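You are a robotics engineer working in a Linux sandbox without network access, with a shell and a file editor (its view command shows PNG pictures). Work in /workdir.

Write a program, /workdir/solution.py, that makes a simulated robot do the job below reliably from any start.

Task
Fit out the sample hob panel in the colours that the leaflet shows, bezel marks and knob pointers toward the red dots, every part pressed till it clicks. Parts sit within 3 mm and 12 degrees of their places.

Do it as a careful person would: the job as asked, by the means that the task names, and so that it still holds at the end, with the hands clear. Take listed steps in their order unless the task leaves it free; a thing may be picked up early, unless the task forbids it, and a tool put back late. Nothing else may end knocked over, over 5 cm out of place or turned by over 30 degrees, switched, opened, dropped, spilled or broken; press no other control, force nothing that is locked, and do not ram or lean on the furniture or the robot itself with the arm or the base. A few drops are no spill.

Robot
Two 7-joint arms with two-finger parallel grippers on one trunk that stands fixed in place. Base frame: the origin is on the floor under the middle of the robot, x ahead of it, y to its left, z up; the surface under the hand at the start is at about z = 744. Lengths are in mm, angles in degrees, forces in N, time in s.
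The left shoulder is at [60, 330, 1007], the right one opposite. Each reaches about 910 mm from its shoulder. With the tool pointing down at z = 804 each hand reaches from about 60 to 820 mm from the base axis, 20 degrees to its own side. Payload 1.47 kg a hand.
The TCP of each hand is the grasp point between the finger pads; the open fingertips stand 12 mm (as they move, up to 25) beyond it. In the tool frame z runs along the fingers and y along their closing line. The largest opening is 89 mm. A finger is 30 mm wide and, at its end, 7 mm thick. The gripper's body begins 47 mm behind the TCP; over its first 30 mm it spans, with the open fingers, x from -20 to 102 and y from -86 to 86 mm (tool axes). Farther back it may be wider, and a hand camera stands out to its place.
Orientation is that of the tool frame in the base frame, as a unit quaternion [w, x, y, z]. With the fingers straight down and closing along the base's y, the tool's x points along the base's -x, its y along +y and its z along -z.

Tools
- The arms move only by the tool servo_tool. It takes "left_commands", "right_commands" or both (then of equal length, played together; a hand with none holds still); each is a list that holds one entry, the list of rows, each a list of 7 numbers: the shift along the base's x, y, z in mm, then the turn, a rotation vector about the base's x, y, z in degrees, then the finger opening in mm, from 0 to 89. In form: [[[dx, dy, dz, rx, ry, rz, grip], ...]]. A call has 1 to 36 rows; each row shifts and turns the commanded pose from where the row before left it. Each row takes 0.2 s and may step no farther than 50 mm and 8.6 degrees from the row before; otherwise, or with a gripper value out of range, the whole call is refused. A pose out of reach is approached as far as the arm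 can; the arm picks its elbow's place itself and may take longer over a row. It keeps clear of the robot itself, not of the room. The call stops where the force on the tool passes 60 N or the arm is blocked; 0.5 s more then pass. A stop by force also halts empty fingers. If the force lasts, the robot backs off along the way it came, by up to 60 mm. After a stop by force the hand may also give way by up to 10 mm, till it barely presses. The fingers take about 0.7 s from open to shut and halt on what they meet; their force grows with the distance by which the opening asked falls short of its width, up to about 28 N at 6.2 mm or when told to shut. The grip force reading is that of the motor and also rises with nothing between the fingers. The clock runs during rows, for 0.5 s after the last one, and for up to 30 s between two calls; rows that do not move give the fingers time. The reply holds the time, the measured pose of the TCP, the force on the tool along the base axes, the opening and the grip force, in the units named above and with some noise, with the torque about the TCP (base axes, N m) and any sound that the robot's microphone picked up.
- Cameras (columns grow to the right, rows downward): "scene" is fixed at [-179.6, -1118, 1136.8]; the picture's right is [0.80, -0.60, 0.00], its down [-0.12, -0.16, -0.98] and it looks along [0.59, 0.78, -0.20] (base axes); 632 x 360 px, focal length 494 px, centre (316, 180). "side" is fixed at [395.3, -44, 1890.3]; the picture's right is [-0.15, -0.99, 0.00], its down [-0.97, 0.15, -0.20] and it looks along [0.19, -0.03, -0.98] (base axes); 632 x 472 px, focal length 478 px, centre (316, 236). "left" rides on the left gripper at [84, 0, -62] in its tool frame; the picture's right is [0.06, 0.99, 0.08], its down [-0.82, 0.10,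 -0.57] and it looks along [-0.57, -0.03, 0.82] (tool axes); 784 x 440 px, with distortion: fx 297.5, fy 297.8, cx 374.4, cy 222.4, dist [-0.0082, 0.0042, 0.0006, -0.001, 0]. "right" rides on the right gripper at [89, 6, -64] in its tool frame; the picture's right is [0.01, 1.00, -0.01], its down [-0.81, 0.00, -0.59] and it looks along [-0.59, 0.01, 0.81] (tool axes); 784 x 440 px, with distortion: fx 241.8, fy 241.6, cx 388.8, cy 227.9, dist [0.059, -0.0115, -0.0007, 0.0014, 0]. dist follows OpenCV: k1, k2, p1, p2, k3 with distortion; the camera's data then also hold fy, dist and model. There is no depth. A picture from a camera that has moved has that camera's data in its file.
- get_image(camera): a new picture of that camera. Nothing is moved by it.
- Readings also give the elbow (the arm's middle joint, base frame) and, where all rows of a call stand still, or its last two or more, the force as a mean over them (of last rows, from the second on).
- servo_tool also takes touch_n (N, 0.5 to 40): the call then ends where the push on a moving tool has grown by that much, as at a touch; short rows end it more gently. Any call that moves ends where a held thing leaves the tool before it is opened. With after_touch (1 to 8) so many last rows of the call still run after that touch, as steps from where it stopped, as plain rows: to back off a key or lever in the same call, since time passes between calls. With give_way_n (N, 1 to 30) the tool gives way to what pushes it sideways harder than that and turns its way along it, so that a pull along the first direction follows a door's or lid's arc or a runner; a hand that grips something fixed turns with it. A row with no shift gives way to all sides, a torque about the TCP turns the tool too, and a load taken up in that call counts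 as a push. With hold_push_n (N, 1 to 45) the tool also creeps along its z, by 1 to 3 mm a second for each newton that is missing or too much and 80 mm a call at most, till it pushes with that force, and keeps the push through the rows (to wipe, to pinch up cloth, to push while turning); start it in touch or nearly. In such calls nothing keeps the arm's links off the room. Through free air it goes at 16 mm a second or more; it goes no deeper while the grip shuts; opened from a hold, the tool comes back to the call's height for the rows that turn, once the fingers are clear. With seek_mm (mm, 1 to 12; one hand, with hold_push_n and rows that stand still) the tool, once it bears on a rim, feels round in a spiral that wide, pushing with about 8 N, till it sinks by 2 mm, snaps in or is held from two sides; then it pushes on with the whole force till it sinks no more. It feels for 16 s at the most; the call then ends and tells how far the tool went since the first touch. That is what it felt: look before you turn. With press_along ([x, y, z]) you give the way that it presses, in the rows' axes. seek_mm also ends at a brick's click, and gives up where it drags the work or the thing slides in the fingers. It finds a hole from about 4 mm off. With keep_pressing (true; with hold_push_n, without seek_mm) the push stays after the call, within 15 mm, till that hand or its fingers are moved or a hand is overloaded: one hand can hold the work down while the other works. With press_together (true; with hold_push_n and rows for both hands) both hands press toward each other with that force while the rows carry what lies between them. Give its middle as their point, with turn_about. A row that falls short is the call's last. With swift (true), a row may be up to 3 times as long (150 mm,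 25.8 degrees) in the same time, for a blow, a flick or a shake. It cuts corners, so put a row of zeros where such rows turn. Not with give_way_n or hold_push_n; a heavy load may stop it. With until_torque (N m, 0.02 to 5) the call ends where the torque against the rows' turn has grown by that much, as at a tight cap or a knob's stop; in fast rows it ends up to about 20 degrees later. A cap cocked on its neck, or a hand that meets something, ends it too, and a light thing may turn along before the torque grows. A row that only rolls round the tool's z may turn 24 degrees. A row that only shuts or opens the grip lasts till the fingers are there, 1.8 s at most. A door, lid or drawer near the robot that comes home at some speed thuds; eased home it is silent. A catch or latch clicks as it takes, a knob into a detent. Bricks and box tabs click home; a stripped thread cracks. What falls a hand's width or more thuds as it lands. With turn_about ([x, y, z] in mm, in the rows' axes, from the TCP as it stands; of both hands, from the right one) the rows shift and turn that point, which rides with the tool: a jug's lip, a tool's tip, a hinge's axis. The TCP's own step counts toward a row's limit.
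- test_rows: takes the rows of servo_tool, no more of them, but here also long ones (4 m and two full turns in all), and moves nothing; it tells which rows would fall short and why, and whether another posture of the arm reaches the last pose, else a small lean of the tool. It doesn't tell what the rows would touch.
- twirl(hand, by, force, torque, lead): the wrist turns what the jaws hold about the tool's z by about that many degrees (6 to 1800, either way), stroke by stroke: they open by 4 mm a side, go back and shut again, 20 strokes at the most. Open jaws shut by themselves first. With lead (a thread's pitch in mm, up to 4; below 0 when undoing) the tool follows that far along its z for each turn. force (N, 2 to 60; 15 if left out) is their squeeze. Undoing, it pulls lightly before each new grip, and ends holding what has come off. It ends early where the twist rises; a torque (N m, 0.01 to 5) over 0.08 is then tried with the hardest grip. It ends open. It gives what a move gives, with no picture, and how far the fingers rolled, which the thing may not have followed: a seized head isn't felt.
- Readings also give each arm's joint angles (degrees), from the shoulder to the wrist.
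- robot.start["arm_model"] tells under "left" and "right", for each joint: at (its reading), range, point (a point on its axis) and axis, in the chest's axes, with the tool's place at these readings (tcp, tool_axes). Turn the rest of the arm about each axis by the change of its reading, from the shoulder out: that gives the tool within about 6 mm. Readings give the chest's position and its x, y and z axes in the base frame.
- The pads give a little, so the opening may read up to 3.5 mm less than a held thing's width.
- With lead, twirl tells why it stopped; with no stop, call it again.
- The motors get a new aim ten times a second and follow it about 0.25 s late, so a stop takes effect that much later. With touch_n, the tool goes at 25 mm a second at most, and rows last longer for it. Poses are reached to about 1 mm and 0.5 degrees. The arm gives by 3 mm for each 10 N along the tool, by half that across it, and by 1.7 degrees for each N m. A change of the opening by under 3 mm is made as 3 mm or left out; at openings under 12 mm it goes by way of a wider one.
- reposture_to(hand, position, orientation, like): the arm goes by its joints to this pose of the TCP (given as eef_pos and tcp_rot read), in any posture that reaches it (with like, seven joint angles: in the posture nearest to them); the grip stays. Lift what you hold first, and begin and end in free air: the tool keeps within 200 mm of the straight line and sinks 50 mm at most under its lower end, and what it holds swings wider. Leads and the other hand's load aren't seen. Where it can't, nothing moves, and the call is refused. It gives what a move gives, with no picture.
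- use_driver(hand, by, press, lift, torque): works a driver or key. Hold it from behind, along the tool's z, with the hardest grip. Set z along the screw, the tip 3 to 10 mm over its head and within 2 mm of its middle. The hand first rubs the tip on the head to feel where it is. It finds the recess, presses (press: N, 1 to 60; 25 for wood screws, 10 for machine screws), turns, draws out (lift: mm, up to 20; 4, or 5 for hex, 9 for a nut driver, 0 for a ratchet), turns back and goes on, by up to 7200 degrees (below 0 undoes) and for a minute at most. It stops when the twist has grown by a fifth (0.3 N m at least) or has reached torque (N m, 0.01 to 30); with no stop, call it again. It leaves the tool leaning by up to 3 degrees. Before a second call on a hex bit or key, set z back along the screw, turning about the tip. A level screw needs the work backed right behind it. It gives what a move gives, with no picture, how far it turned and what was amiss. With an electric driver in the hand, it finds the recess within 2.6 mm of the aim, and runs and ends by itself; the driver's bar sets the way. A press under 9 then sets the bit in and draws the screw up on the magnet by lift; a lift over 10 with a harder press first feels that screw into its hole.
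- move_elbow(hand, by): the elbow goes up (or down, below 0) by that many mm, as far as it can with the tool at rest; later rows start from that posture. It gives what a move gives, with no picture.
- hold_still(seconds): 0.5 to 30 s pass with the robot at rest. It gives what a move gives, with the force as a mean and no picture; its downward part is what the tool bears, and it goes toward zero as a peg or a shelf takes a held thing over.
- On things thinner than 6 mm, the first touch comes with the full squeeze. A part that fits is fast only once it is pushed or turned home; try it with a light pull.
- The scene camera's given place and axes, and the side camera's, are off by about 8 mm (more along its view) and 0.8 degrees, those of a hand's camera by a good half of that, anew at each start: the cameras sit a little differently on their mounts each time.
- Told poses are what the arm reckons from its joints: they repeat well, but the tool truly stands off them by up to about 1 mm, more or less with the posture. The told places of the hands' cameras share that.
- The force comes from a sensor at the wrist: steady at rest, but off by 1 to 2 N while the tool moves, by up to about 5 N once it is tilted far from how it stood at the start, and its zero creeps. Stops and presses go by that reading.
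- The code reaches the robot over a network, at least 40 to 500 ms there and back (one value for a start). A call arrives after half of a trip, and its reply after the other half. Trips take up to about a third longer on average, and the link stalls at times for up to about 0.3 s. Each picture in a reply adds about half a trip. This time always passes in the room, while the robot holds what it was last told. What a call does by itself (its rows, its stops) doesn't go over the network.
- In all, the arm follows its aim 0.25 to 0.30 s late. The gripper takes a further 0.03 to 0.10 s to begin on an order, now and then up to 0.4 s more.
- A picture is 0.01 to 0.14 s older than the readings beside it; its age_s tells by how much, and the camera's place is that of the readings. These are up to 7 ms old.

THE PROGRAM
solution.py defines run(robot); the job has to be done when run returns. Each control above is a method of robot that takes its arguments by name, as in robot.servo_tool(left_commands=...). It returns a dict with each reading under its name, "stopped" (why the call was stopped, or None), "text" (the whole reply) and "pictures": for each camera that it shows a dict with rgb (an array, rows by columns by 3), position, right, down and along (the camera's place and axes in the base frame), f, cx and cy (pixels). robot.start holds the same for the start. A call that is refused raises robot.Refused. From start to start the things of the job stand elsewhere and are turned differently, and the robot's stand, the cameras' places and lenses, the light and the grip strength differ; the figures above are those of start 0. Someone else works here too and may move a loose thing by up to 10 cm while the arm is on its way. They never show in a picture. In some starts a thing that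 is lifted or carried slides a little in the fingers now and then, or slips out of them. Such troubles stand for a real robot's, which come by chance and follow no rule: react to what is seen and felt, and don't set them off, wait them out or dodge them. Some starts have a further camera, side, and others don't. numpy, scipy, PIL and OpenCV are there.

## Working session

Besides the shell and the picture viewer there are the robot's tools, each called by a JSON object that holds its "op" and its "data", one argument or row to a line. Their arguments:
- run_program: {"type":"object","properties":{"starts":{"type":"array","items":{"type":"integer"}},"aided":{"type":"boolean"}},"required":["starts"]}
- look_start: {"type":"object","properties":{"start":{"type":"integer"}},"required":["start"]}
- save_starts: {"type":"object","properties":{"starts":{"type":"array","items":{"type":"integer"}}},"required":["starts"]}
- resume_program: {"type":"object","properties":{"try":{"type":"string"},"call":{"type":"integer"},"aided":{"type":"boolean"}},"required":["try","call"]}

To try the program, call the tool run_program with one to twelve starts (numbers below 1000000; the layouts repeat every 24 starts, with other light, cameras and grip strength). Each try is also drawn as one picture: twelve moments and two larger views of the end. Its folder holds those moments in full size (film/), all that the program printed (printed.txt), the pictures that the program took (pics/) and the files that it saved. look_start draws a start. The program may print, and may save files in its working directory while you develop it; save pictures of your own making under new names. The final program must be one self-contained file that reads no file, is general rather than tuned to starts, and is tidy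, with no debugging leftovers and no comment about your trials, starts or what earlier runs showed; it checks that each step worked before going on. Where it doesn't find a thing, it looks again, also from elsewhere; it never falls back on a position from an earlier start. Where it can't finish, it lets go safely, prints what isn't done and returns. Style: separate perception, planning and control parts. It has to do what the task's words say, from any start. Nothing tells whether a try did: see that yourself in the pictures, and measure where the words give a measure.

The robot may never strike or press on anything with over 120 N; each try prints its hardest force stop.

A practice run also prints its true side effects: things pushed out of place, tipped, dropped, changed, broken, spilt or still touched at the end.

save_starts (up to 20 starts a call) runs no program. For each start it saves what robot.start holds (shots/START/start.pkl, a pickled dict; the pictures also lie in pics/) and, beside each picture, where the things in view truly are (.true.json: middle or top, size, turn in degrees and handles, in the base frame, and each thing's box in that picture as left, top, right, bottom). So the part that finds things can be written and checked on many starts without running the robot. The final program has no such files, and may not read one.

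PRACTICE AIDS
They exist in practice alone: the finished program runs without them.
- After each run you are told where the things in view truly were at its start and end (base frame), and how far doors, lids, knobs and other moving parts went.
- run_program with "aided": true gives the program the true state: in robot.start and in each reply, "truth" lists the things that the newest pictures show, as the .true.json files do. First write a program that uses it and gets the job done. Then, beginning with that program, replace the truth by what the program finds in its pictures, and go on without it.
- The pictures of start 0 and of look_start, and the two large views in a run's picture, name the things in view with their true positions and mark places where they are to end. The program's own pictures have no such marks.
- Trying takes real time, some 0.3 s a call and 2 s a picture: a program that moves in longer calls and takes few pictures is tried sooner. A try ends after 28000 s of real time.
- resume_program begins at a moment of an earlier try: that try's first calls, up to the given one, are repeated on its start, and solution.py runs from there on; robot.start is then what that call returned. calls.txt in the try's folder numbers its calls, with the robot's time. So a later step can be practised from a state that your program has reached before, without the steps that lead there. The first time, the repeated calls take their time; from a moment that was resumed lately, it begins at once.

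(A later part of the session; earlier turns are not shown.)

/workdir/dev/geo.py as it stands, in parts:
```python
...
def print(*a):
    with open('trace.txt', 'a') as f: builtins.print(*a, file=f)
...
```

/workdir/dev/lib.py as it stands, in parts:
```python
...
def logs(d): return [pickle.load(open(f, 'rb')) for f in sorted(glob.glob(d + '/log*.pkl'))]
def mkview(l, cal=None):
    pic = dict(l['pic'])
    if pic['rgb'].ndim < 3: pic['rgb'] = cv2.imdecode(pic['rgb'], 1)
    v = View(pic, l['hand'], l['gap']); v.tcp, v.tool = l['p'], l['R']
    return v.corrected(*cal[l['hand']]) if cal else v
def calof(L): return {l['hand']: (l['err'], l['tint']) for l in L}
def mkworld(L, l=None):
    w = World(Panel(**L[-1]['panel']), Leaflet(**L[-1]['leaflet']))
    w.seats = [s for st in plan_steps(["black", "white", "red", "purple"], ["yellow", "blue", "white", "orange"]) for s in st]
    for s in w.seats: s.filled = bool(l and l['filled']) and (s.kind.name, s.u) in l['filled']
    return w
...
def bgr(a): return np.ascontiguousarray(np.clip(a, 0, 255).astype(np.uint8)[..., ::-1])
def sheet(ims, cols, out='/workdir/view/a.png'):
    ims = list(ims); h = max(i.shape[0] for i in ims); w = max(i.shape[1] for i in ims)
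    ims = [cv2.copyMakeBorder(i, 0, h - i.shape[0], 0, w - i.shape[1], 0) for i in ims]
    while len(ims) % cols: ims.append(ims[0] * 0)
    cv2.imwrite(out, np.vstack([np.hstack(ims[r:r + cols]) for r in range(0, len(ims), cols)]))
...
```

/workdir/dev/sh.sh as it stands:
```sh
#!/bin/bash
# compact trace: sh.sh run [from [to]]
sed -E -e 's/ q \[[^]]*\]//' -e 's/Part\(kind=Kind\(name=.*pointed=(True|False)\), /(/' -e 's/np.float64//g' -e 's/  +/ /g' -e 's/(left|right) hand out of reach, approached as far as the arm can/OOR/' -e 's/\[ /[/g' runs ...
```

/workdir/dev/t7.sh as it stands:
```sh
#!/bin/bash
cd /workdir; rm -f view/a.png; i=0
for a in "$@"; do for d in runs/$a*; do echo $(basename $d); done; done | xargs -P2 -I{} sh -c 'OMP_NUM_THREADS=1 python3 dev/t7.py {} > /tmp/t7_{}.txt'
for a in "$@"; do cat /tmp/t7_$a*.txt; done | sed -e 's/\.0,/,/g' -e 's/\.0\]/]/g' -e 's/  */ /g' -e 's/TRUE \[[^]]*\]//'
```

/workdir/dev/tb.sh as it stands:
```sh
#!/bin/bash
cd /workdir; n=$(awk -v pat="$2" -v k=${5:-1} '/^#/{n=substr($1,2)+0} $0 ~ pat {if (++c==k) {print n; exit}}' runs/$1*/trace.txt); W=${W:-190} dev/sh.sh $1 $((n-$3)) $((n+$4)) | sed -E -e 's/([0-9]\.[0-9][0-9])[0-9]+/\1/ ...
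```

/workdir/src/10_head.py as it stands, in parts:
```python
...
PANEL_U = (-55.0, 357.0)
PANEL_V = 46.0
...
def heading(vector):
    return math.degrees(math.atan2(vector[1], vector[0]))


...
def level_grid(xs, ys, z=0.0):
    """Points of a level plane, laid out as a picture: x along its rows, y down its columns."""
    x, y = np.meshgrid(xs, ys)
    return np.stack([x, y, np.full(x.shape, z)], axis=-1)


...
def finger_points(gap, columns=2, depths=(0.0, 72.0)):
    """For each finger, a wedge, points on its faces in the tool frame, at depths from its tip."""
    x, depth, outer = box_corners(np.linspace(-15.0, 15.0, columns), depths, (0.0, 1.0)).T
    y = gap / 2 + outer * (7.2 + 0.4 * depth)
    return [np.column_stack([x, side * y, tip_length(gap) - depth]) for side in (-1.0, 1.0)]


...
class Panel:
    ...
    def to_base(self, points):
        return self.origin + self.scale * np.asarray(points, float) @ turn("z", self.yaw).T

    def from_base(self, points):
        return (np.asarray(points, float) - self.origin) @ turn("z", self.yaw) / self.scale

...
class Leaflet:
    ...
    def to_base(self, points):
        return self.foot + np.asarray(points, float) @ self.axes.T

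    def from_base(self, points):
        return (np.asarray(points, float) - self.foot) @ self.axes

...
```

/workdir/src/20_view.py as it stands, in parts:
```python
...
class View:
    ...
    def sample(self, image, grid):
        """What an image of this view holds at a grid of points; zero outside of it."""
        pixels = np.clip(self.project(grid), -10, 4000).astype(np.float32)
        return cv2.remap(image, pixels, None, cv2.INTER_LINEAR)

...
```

View /workdir/view/a.png

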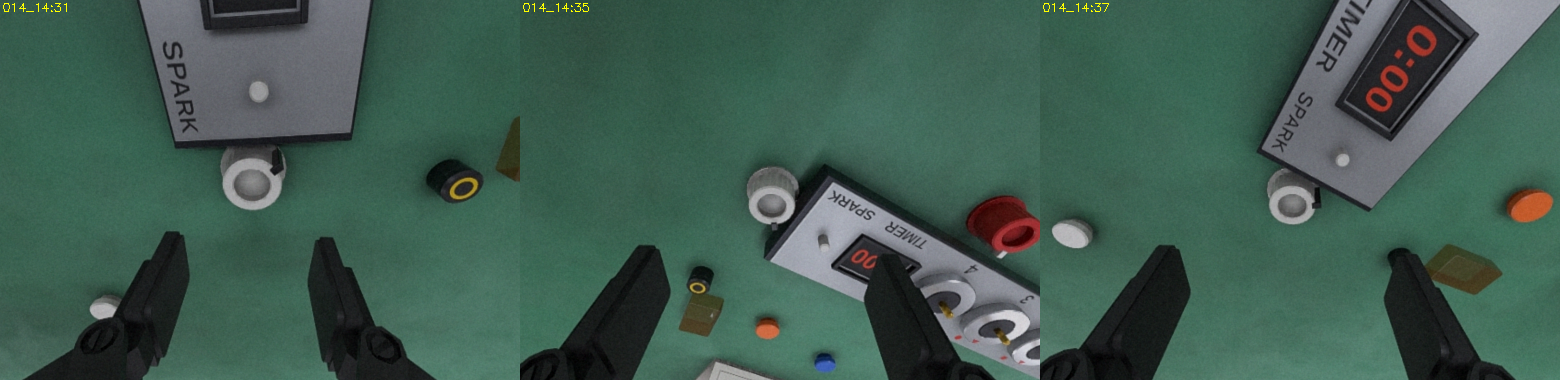

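```bash
cd /workdir && cat > /tmp/a.py <<'E'
exec(open('/workdir/dev/lib.py').read())
ims=[]
for run, n, u, z in (('014_start14',31,350,0),('014_start14',37,350,0),('014_start14',35,350,0),('014_start14',35,350,-22),('012_start5',33,-40,0),('012_start5',33,-40,-22)):
    L = logs('/workdir/runs/'+run); cal = calof(L); w = mkworld(L, L[n-1]); v = mkview(L[n-1], cal)
    g = level_grid(np.arange(u-45,u+45,.2), np.arange(-56,56,.2), z)
    im = bgr(v.sample(v.rgb, w.panel.to_base(g))*1.4)
    P = lambda a,b: (int((a-u+45)*5), int((b+56)*5))
    cv2.rectangle(im, P(PANEL_U[0],-PANEL_V), P(PANEL_U[1],PANEL_V), (0,255,255), 1)
    if n==31:
        print(w.panel.from_base([565.1,-463.6,787.6]), w.panel.yaw, heading(v.tool[:,0]))
        for f in finger_points(48,2,(0,)):
            for q in w.panel.from_base(np.array([565.1,-463.6,787.6]) + f@v.tool.T): cv2.circle(im,P(*q[:2]),2,(0,0,255),-1)
    ims.append(im)
sheet(ims, 3)
E
python3 /tmp/a.py
```

```text
[382.31  -7.01  19.83] -102.83690932928121 71.23311234390253
```

View /workdir/view/a.png

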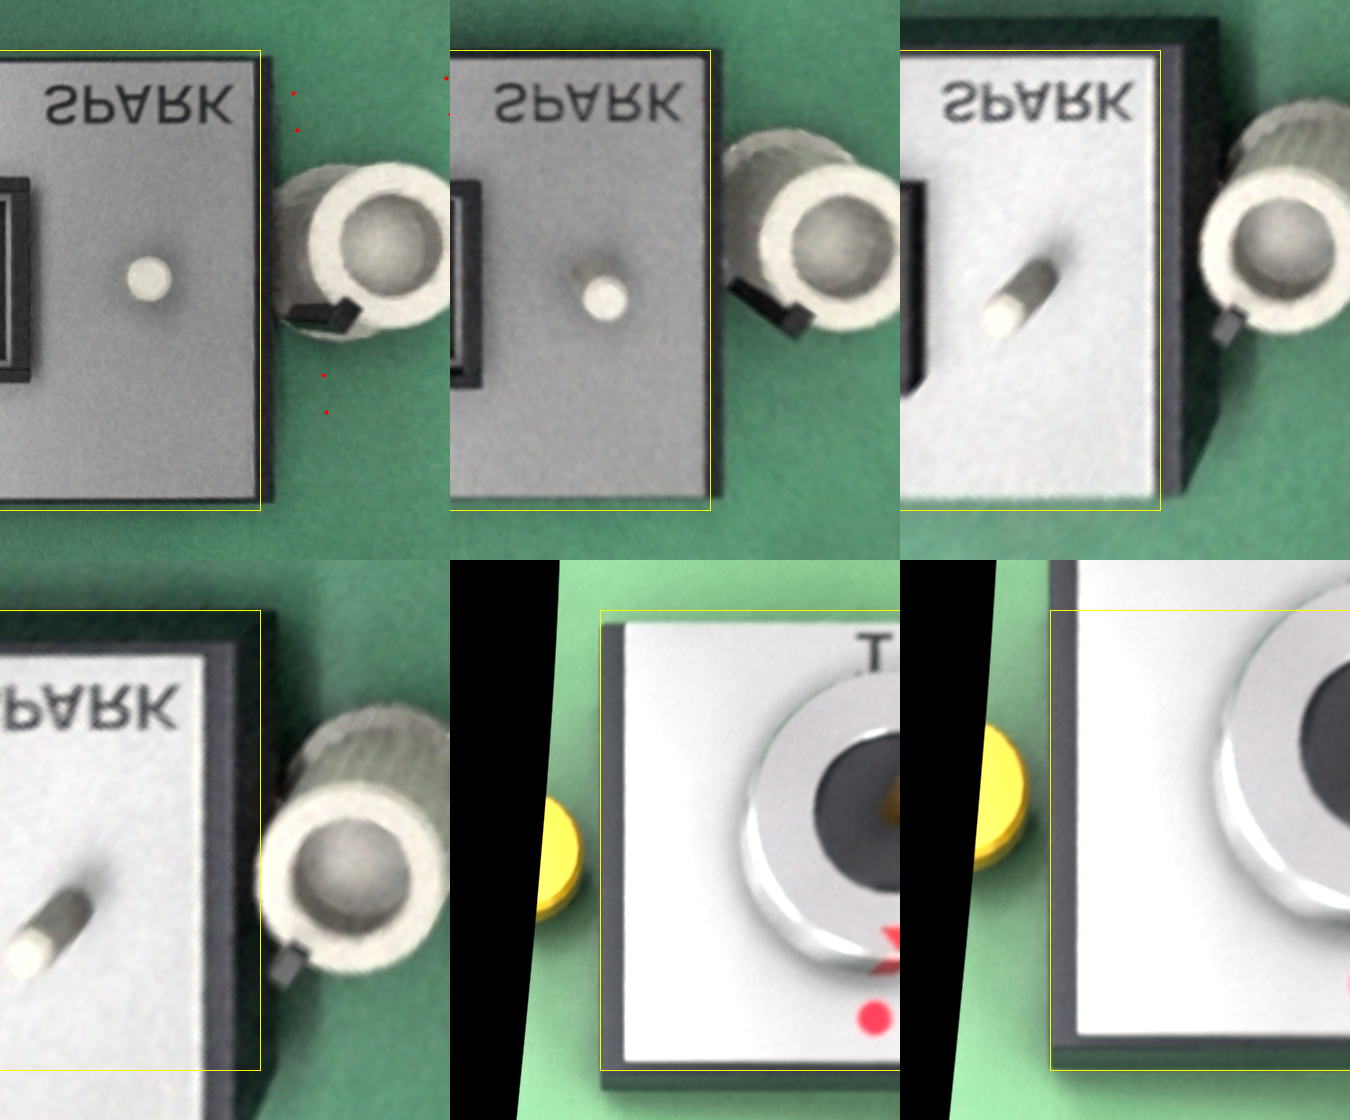

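```bash
cd /workdir && dev/t7.sh 014 | cut -c1-150 | grep -v " far "; dev/tb.sh 014_start13 "closed to 8.4" 5 0;  dev/tb.sh 014_start13 "closed to 22.5" 5 0; dev/tb.sh 014_start13 "closed to 15.9" 5 0
```

```text
014_11:26 bezel  yaw -72.0 tilt 15 uvw [1, 8, 12] | POSE err [ 0.3 -0.7 -7.9] ang 21 tilt 0 score 0.34 3.1s
014_11:29 bezel  yaw -72.0 tilt 15 uvw [1, 8, 12] | POSE err [-0.4 -0.3 -7.9] ang 18 tilt 0 score 0.33 3.1s
014_11:40 bezel  yaw -72.0 tilt 15 uvw [1, 8, 12] | POSE err [-0.8 -0.6 -7.9] ang 19 tilt 0 score 0.36 3.1s
014_11:50 bezel  yaw -88.0 tilt 15 uvw [-5, 3, 12] | POSE err [ 0.7 -1. -7.9] ang 4 tilt 0 score 0.38 3.0s
014_11:68 black knob  yaw -78.0 tilt 17 uvw [26, -31, 19] | POSE err [ 0.8 -1.2 -6.3] ang 0 tilt 0 score 0.47 2.7s
014_11:107 white cap  yaw -125.0 tilt 90 uvw [-4703, 2646, -728] | POSE err [-2270.1 -5199.2 762. ] ang 140 tilt 90 score 0.25 2.4s
014_11:110 white cap  yaw -125.0 tilt 90 uvw [-4703, 2646, -728] | POSE err [-2269.4 -5387.9 760.4] ang -70 tilt 65 score 0.45 2.5s
014_11:116 white cap  yaw -125.0 tilt 90 uvw [-4703, 2646, -728] | POSE err [-2269.6 -5388.3 760.4] ang -72 tilt 65 score 0.43 2.5s
014_11:123 orange cap  yaw 27.0 tilt 38 uvw [208, 2, 39] | POSE err [-0.6 -1.6 4.7] ang -136 tilt 180 score 0.77 2.5s
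014_11:129 orange cap  yaw 19.0 tilt 52 uvw [207, 2, 40] | POSE err [-1.6 -3.5 -5. ] ang 5 tilt 0 score 0.53 2.4s
014_11:138 white cap  yaw -125.0 tilt 90 uvw [-4703, 2646, -728] | POSE err [-2269.4 -5387.2 760.4] ang -72 tilt 65 score 0.44 2.3s
014_11:145 white cap  yaw -125.0 tilt 90 uvw [-4703, 2646, -728] | POSE err [-2269.6 -5386.9 760.4] ang -71 tilt 65 score 0.43 2.3s
014_11:151 white cap  yaw -125.0 tilt 90 uvw [-4703, 2646, -728] | POSE err [-2269.2 -5387.8 760.4] ang -73 tilt 65 score 0.44 2.4s
014_11:162 timer lens  yaw 71.0 tilt 168 uvw [309, -41, 8] | POSE err [ 1.1 -0.1 2.6] ang 171 tilt 21 score 0.58 2.3s
014_11:165 timer lens  yaw 87.0 tilt 180 uvw [310, -132, -14] | POSE err [-0.3 0. -0.5] ang 90 tilt 0 score 0.83 0.7s
014_11:172 timer lens TRUE | POSE err None ang -85 tilt 0 score 0.92 2.2s
014_11:175 timer lens  yaw 103.0 tilt 180 uvw [278, -131, -14] | POSE err [-0.2 0.7 -0.5] ang 103 tilt 0 score 0.82 0.7s
014_11:182 timer lens TRUE | POSE err None ang -85 tilt 0 score 0.91 2.2s
014_11:185 timer lens TRUE | POSE err None ang 102 tilt 0 score 0.82 0.7s
014_11:192 timer lens  yaw 95.0 tilt 180 uvw [279, 0, 8] | POSE err [ 0.5 -1.2 1. ] ang -85 tilt 0 score 0.91 2.3s
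014_11:195 timer lens  yaw 104.0 tilt 180 uvw [277, -130, -14] | POSE err [ 0.2 0.3 -0.5] ang 101 tilt 0 score 0.82 0.7s
014_11:202 timer lens  yaw 95.0 tilt 180 uvw [279, 1, 8] | POSE err [-0.5 -1.2 1. ] ang -85 tilt 0 score 0.91 2.3s
014_12:28 bezel  yaw -93.0 tilt 15 uvw [202, 4, 13] | POSE err [-0.4 -0.1 -7.6] ang -42 tilt 0 score 0.31 3.1s
014_12:39 bezel  yaw -93.0 tilt 15 uvw [202, 4, 13] | POSE err [-1.1 -1.4 -7.6] ang -8 tilt 0 score 0.33 3.1s
014_12:61 bezel  yaw -93.0 tilt 15 uvw [202, 4, 13] | POSE err [-1. -1.1 -7.6] ang -8 tilt 0 score 0.3 3.1s
014_12:74 bezel  yaw -93.0 tilt 15 uvw [202, 4, 13] | POSE err [-0.8 -1.1 -7.6] ang -161 tilt 180 score 0.29 3.1s
014_12:89 bezel  yaw -93.0 tilt 15 uvw [202, 4, 13] | POSE err [-0.8 -1. -7.6] ang -172 tilt 180 score 0.34 3.1s
014_12:92 bezel  yaw -93.0 tilt 15 uvw [202, 4, 13] | POSE err [332.4 196.6 -0. ] ang -75 tilt 102 score 0.23 2.5s
014_12:101 bezel  yaw -93.0 tilt 15 uvw [202, 4, 13] | POSE err [-0.6 -0.5 -7.6] ang -11 tilt 0 score 0.31 3.2s
014_12:112 bezel  yaw -93.0 tilt 15 uvw [202, 4, 13] | POSE err [-1.1 -1.3 -6.6] ang 122 tilt 9 score 0.38 3.1s
014_12:115 bezel  yaw -93.0 tilt 15 uvw [202, 4, 13] | POSE err [328.7 196.9 -6.8] ang -77 tilt 99 score 0.24 2.6s
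014_12:124 bezel  yaw -93.0 tilt 15 uvw [202, 4, 13] | POSE err [-0.5 -0.7 -7.6] ang -52 tilt 0 score 0.3 3.1s
014_12:127 bezel  yaw -93.0 tilt 15 uvw [202, 4, 13] | POSE err [-1.5 -1.4 -7.6] ang -46 tilt 0 score 0.39 3.0s
014_12:168 blue cap  yaw 153.0 tilt 153 uvw [110, -20, 13] | POSE err [-0.1 -0.9 -6.1] ang 16 tilt 0 score 0.82 2.4s
014_12:174 blue cap  yaw 170.0 tilt 152 uvw [108, -14, 13] | POSE err [-0.7 0.2 -6.1] ang 0 tilt 0 score 0.81 2.4s
014_12:183 blue cap  yaw 170.0 tilt 153 uvw [107, -14, 13] | POSE err [-0.2 -0.2 -6.1] ang 5 tilt 0 score 0.81 2.5s
014_12:189 blue cap  yaw 174.0 tilt 150 uvw [107, -10, 13] | POSE err [-0.6 -0.1 -6.1] ang 0 tilt 0 score 0.81 2.6s
014_13:26 bezel  yaw -89.0 tilt 14 uvw [-3, 2, 10] | POSE err [-0.3 0.7 -5.4] ang -2 tilt 0 score 0.32 3.4s
014_13:29 bezel  yaw -89.0 tilt 14 uvw [-3, 2, 10] | POSE err [-0.1 -0.1 -5.4] ang 2 tilt 0 score 0.49 3.2s
014_13:39 bezel  yaw -92.0 tilt 0 uvw [1, -1, 5] | POSE err [ 0.4 1.5 -0.4] ang -5 tilt 0 score 0.31 3.3s
014_13:42 bezel  yaw -92.0 tilt 0 uvw [1, -1, 5] | POSE err [ 0.3 0.9 -0.4] ang -3 tilt 0 score 0.48 3.1s
014_13:70 black knob  yaw -85.0 tilt 29 uvw [31, -8, 20] | POSE err [ 0.6 -1.3 -7.3] ang -46 tilt 0 score 0.34 2.7s
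014_13:73 black knob  yaw -85.0 tilt 29 uvw [31, -8, 20] | POSE err [ 0.1 -5.4 -7.3] ang -122 tilt 0 score 0.76 2.7s
014_13:89 blue cap  yaw -58.0 tilt 21 uvw [69, 0, 38] | POSE err [ 0. -1.4 -2.3] ang -1 tilt 0 score 0.78 2.5s
014_13:95 blue cap  yaw -50.0 tilt 55 uvw [68, 1, 39] | POSE err [-1. -2.4 -3.3] ang -1 tilt 0 score 0.69 2.4s
014_13:124 blue cap  yaw -58.0 tilt 47 uvw [68, 1, 39] | POSE err [-1. -2.4 -3.3] ang -1 tilt 0 score 0.7 2.4s
014_13:130 blue cap  yaw -57.0 tilt 49 uvw [68, 1, 39] | POSE err [-1. -2.4 -3.3] ang -1 tilt 0 score 0.7 2.4s
014_13:147 blue cap  yaw -67.0 tilt 55 uvw [69, 3, 39] | POSE err [-3. -1.4 -3.3] ang -1 tilt 0 score 0.64 2.4s
#469 look 89 tour centre cap [-6.5, -0.7, 83.6] rel -73 yaw -58.0 tilt 21
STRAY 87 89 blue cap
pose (([569. , 97.6, 780.8]), colour='blue', angle=-0.63, tilt=0.0, spin=0.0, score=0.77, inspected=False)
=== blue cap at place 2 (([569. , 97.6, 780.8]), colour='blue', angle=-0.63, tilt=0.0, spin=0.0, score=0.77, inspected=True)
#470 l  [569.6 96.2 850.4] F [-0.8 0.3 0.3] g 47.7 
#471 l  [569.4 96.1 850.4] F [-0.8 0.2 0.3] g 37.5 
#472 l  [568.8 97.8 821. ] F [-0.8 0.3 0.4] g 37.5 
#473 l  [568.7 97.8 815. ] F [-0.8 0.2 0.3] g 37.5 touch_n=5.0 
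#474 l  [572.6 101.1 822.9] F [-0.7 6.1 11.2] g 8.4 
TROUBLE the fingers closed to 8.4 mm on the blue cap
#680 r reposture_to  [479.6 -610.1 940. ] F [0.1 0. -0.8] g 88.8 hand=right position=[480.0, -610.0, 940.0] orientation=[0.0, 1.0, 0.0, 0.0] like=[-33.69, 30.0, 0.0, 9
#681 l  [570.2 97.7 851. ] F [-0.3 0.9 0.3] g 48.0 
#682 l  [569.7 97.5 851.4] F [-0.4 0.4 0.6] g 38.1 
#683 l  [569.5 97.9 822.5] F [-0.4 0.3 0.7] g 38.1 
#684 l  [569.2 97.9 814.3] F [-0.6 0.4 0.7] g 38.1 touch_n=5.0 
#685 l  [569.3 98.1 814.6] F [-0.4 1.4 1. ] g 22.5 
TROUBLE the fingers closed to 22.5 mm on the blue cap
#701 look 124 tour centre cap [-8.5, -1.6, 82.4] rel -73 yaw -58.0 tilt 47
STRAY 122 124 blue cap
pose (([569. , 97.6, 780.8]), colour='blue', angle=-0.63, tilt=0.0, spin=0.0, score=0.70, inspected=False)
=== blue cap at place 2 (([569. , 97.6, 780.8]), colour='blue', angle=-0.63, tilt=0.0, spin=0.0, score=0.70, inspected=True)
#702 l  [569. 98.1 850.5] F [-0.6 0.2 0.6] g 48.0 
#703 l  [568.8 97.8 850.6] F [-0.7 0.2 0.5] g 38.1 
#704 l  [568.8 98. 821.6] F [-0.7 0.3 0.7] g 38.1 
#705 l  [568.9 97.5 814.6] F [-0.8 0.4 0.8] g 38.1 touch_n=5.0 
#706 l  [571.2 99.8 816.5] F [2. 3.4 2.4] g 15.9 
TROUBLE the fingers closed to 15.9 mm on the blue cap
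```

```bash
cd /workdir && dev/tb.sh 014_start11 "stands -2.6" 17 0 | grep -v -E "tour" | cut -c1-140; PIC=014_11:29,014_12:61,014_13:42,014_12:168,014_11:165,013_8:186 python3 dev/t7.py 014 013_start8 | cut -c1-20
```

```text
#567 l  [571.3 -44.8 811.1] F [0.3 -0.3 0.5] g 38.9 
#568 l  [570.4 -46.2 781.7] F [0.3 0.4 0.6] g 38.9 
#569 l  [570.3 -45.9 770.2] F [0.3 0.2 0.3] g 38.9 touch_n=5.0 
#570 l  [570.2 -45.9 770.2] F [0.5 0.3 0.6] g 26.9 
#571 l  [570.9 -45.1 829.5] F [0.3 0.4 0.4] g 26.9 
#572 l  [526.6 151.6 848.7] F [0.2 0.2 0.5] g 26.9 
#573 l  [619.9 158.9 849.5] F [0.2 0.5 0.5] g 26.9 
#574 l  [619.9 159.6 835.4] F [0.1 0.6 0.8] g 26.9 
#575 l  [619.8 158.7 826.1] F [0.3 0.1 0.1] g 26.9 touch_n=2.0 TOUCH
proud [-0. 0.3 4.3]
#576 l  [619.4 157.4 827. ] F [1.1 3. 1.5] g 26.9 
#577 l  [619.3 158.3 826.3] F [0.5 0.1 1.8] g 26.9 
#578 l  [619.7 159.6 827.3] F [0.4 -2.9 1.6] g 26.9 
#579 l  [619.8 159.4 827.2] F [-0.3 0. 2.8] g 26.9 
#580 l  [619.8 159.6 825.8] F [0.4 0.3 0.8] g 34.7 
#581 l  [626. 158.5 845.7] F [0.1 0.3 0.3] g 34.7 heard: thud, thud
#582 l  [626.2 158.2 844.5] F [0.1 0.3 0.8] g 0.0 
#583 l  [626.4 157.5 837.9] F [0.3 0.3 0.6] g 0.0 
#584 l  [626.2 157.2 825.6] F [0.1 0.3 0.5] g 0.0 touch_n=2.5 
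top [-0.1 -0. -2.6]
TROUBLE the white cap at place 3 stands -2.6 mm proud
013_8:186 timer lens
014_11:29 bezel TRUE
014_11:165 timer len
014_12:61 bezel TRUE
014_12:168 blue cap 
014_13:42 bezel TRUE
```

```bash
cd /workdir; wc -l src/*.py; ls dev
```

```text
   317 src/10_head.py
   129 src/20_view.py
   106 src/30_panel.py
    83 src/40_leaflet.py
   207 src/50_parts.py
   175 src/55_stray.py
   181 src/58_world.py
   407 src/60_plan.py
   205 src/70_control.py
   464 src/80_job.py
  2274 total
base.py
build.sh
cal0.pkl
cam.py
chaos.py
cs.py
e2.py
ed.py
exp.py
geo.py
inhand.py
leafs.py
lib.py
m1.py
m2.py
m3.py
mont.py
sh.sh
show.py
summ.py
t1.py
t2.py
t3.py
t4.py
t5.py
t6.py
t7.py
t7.sh
t8.py
tail.py
tb.sh
tr.sh
vc.pkl
x1.py
```

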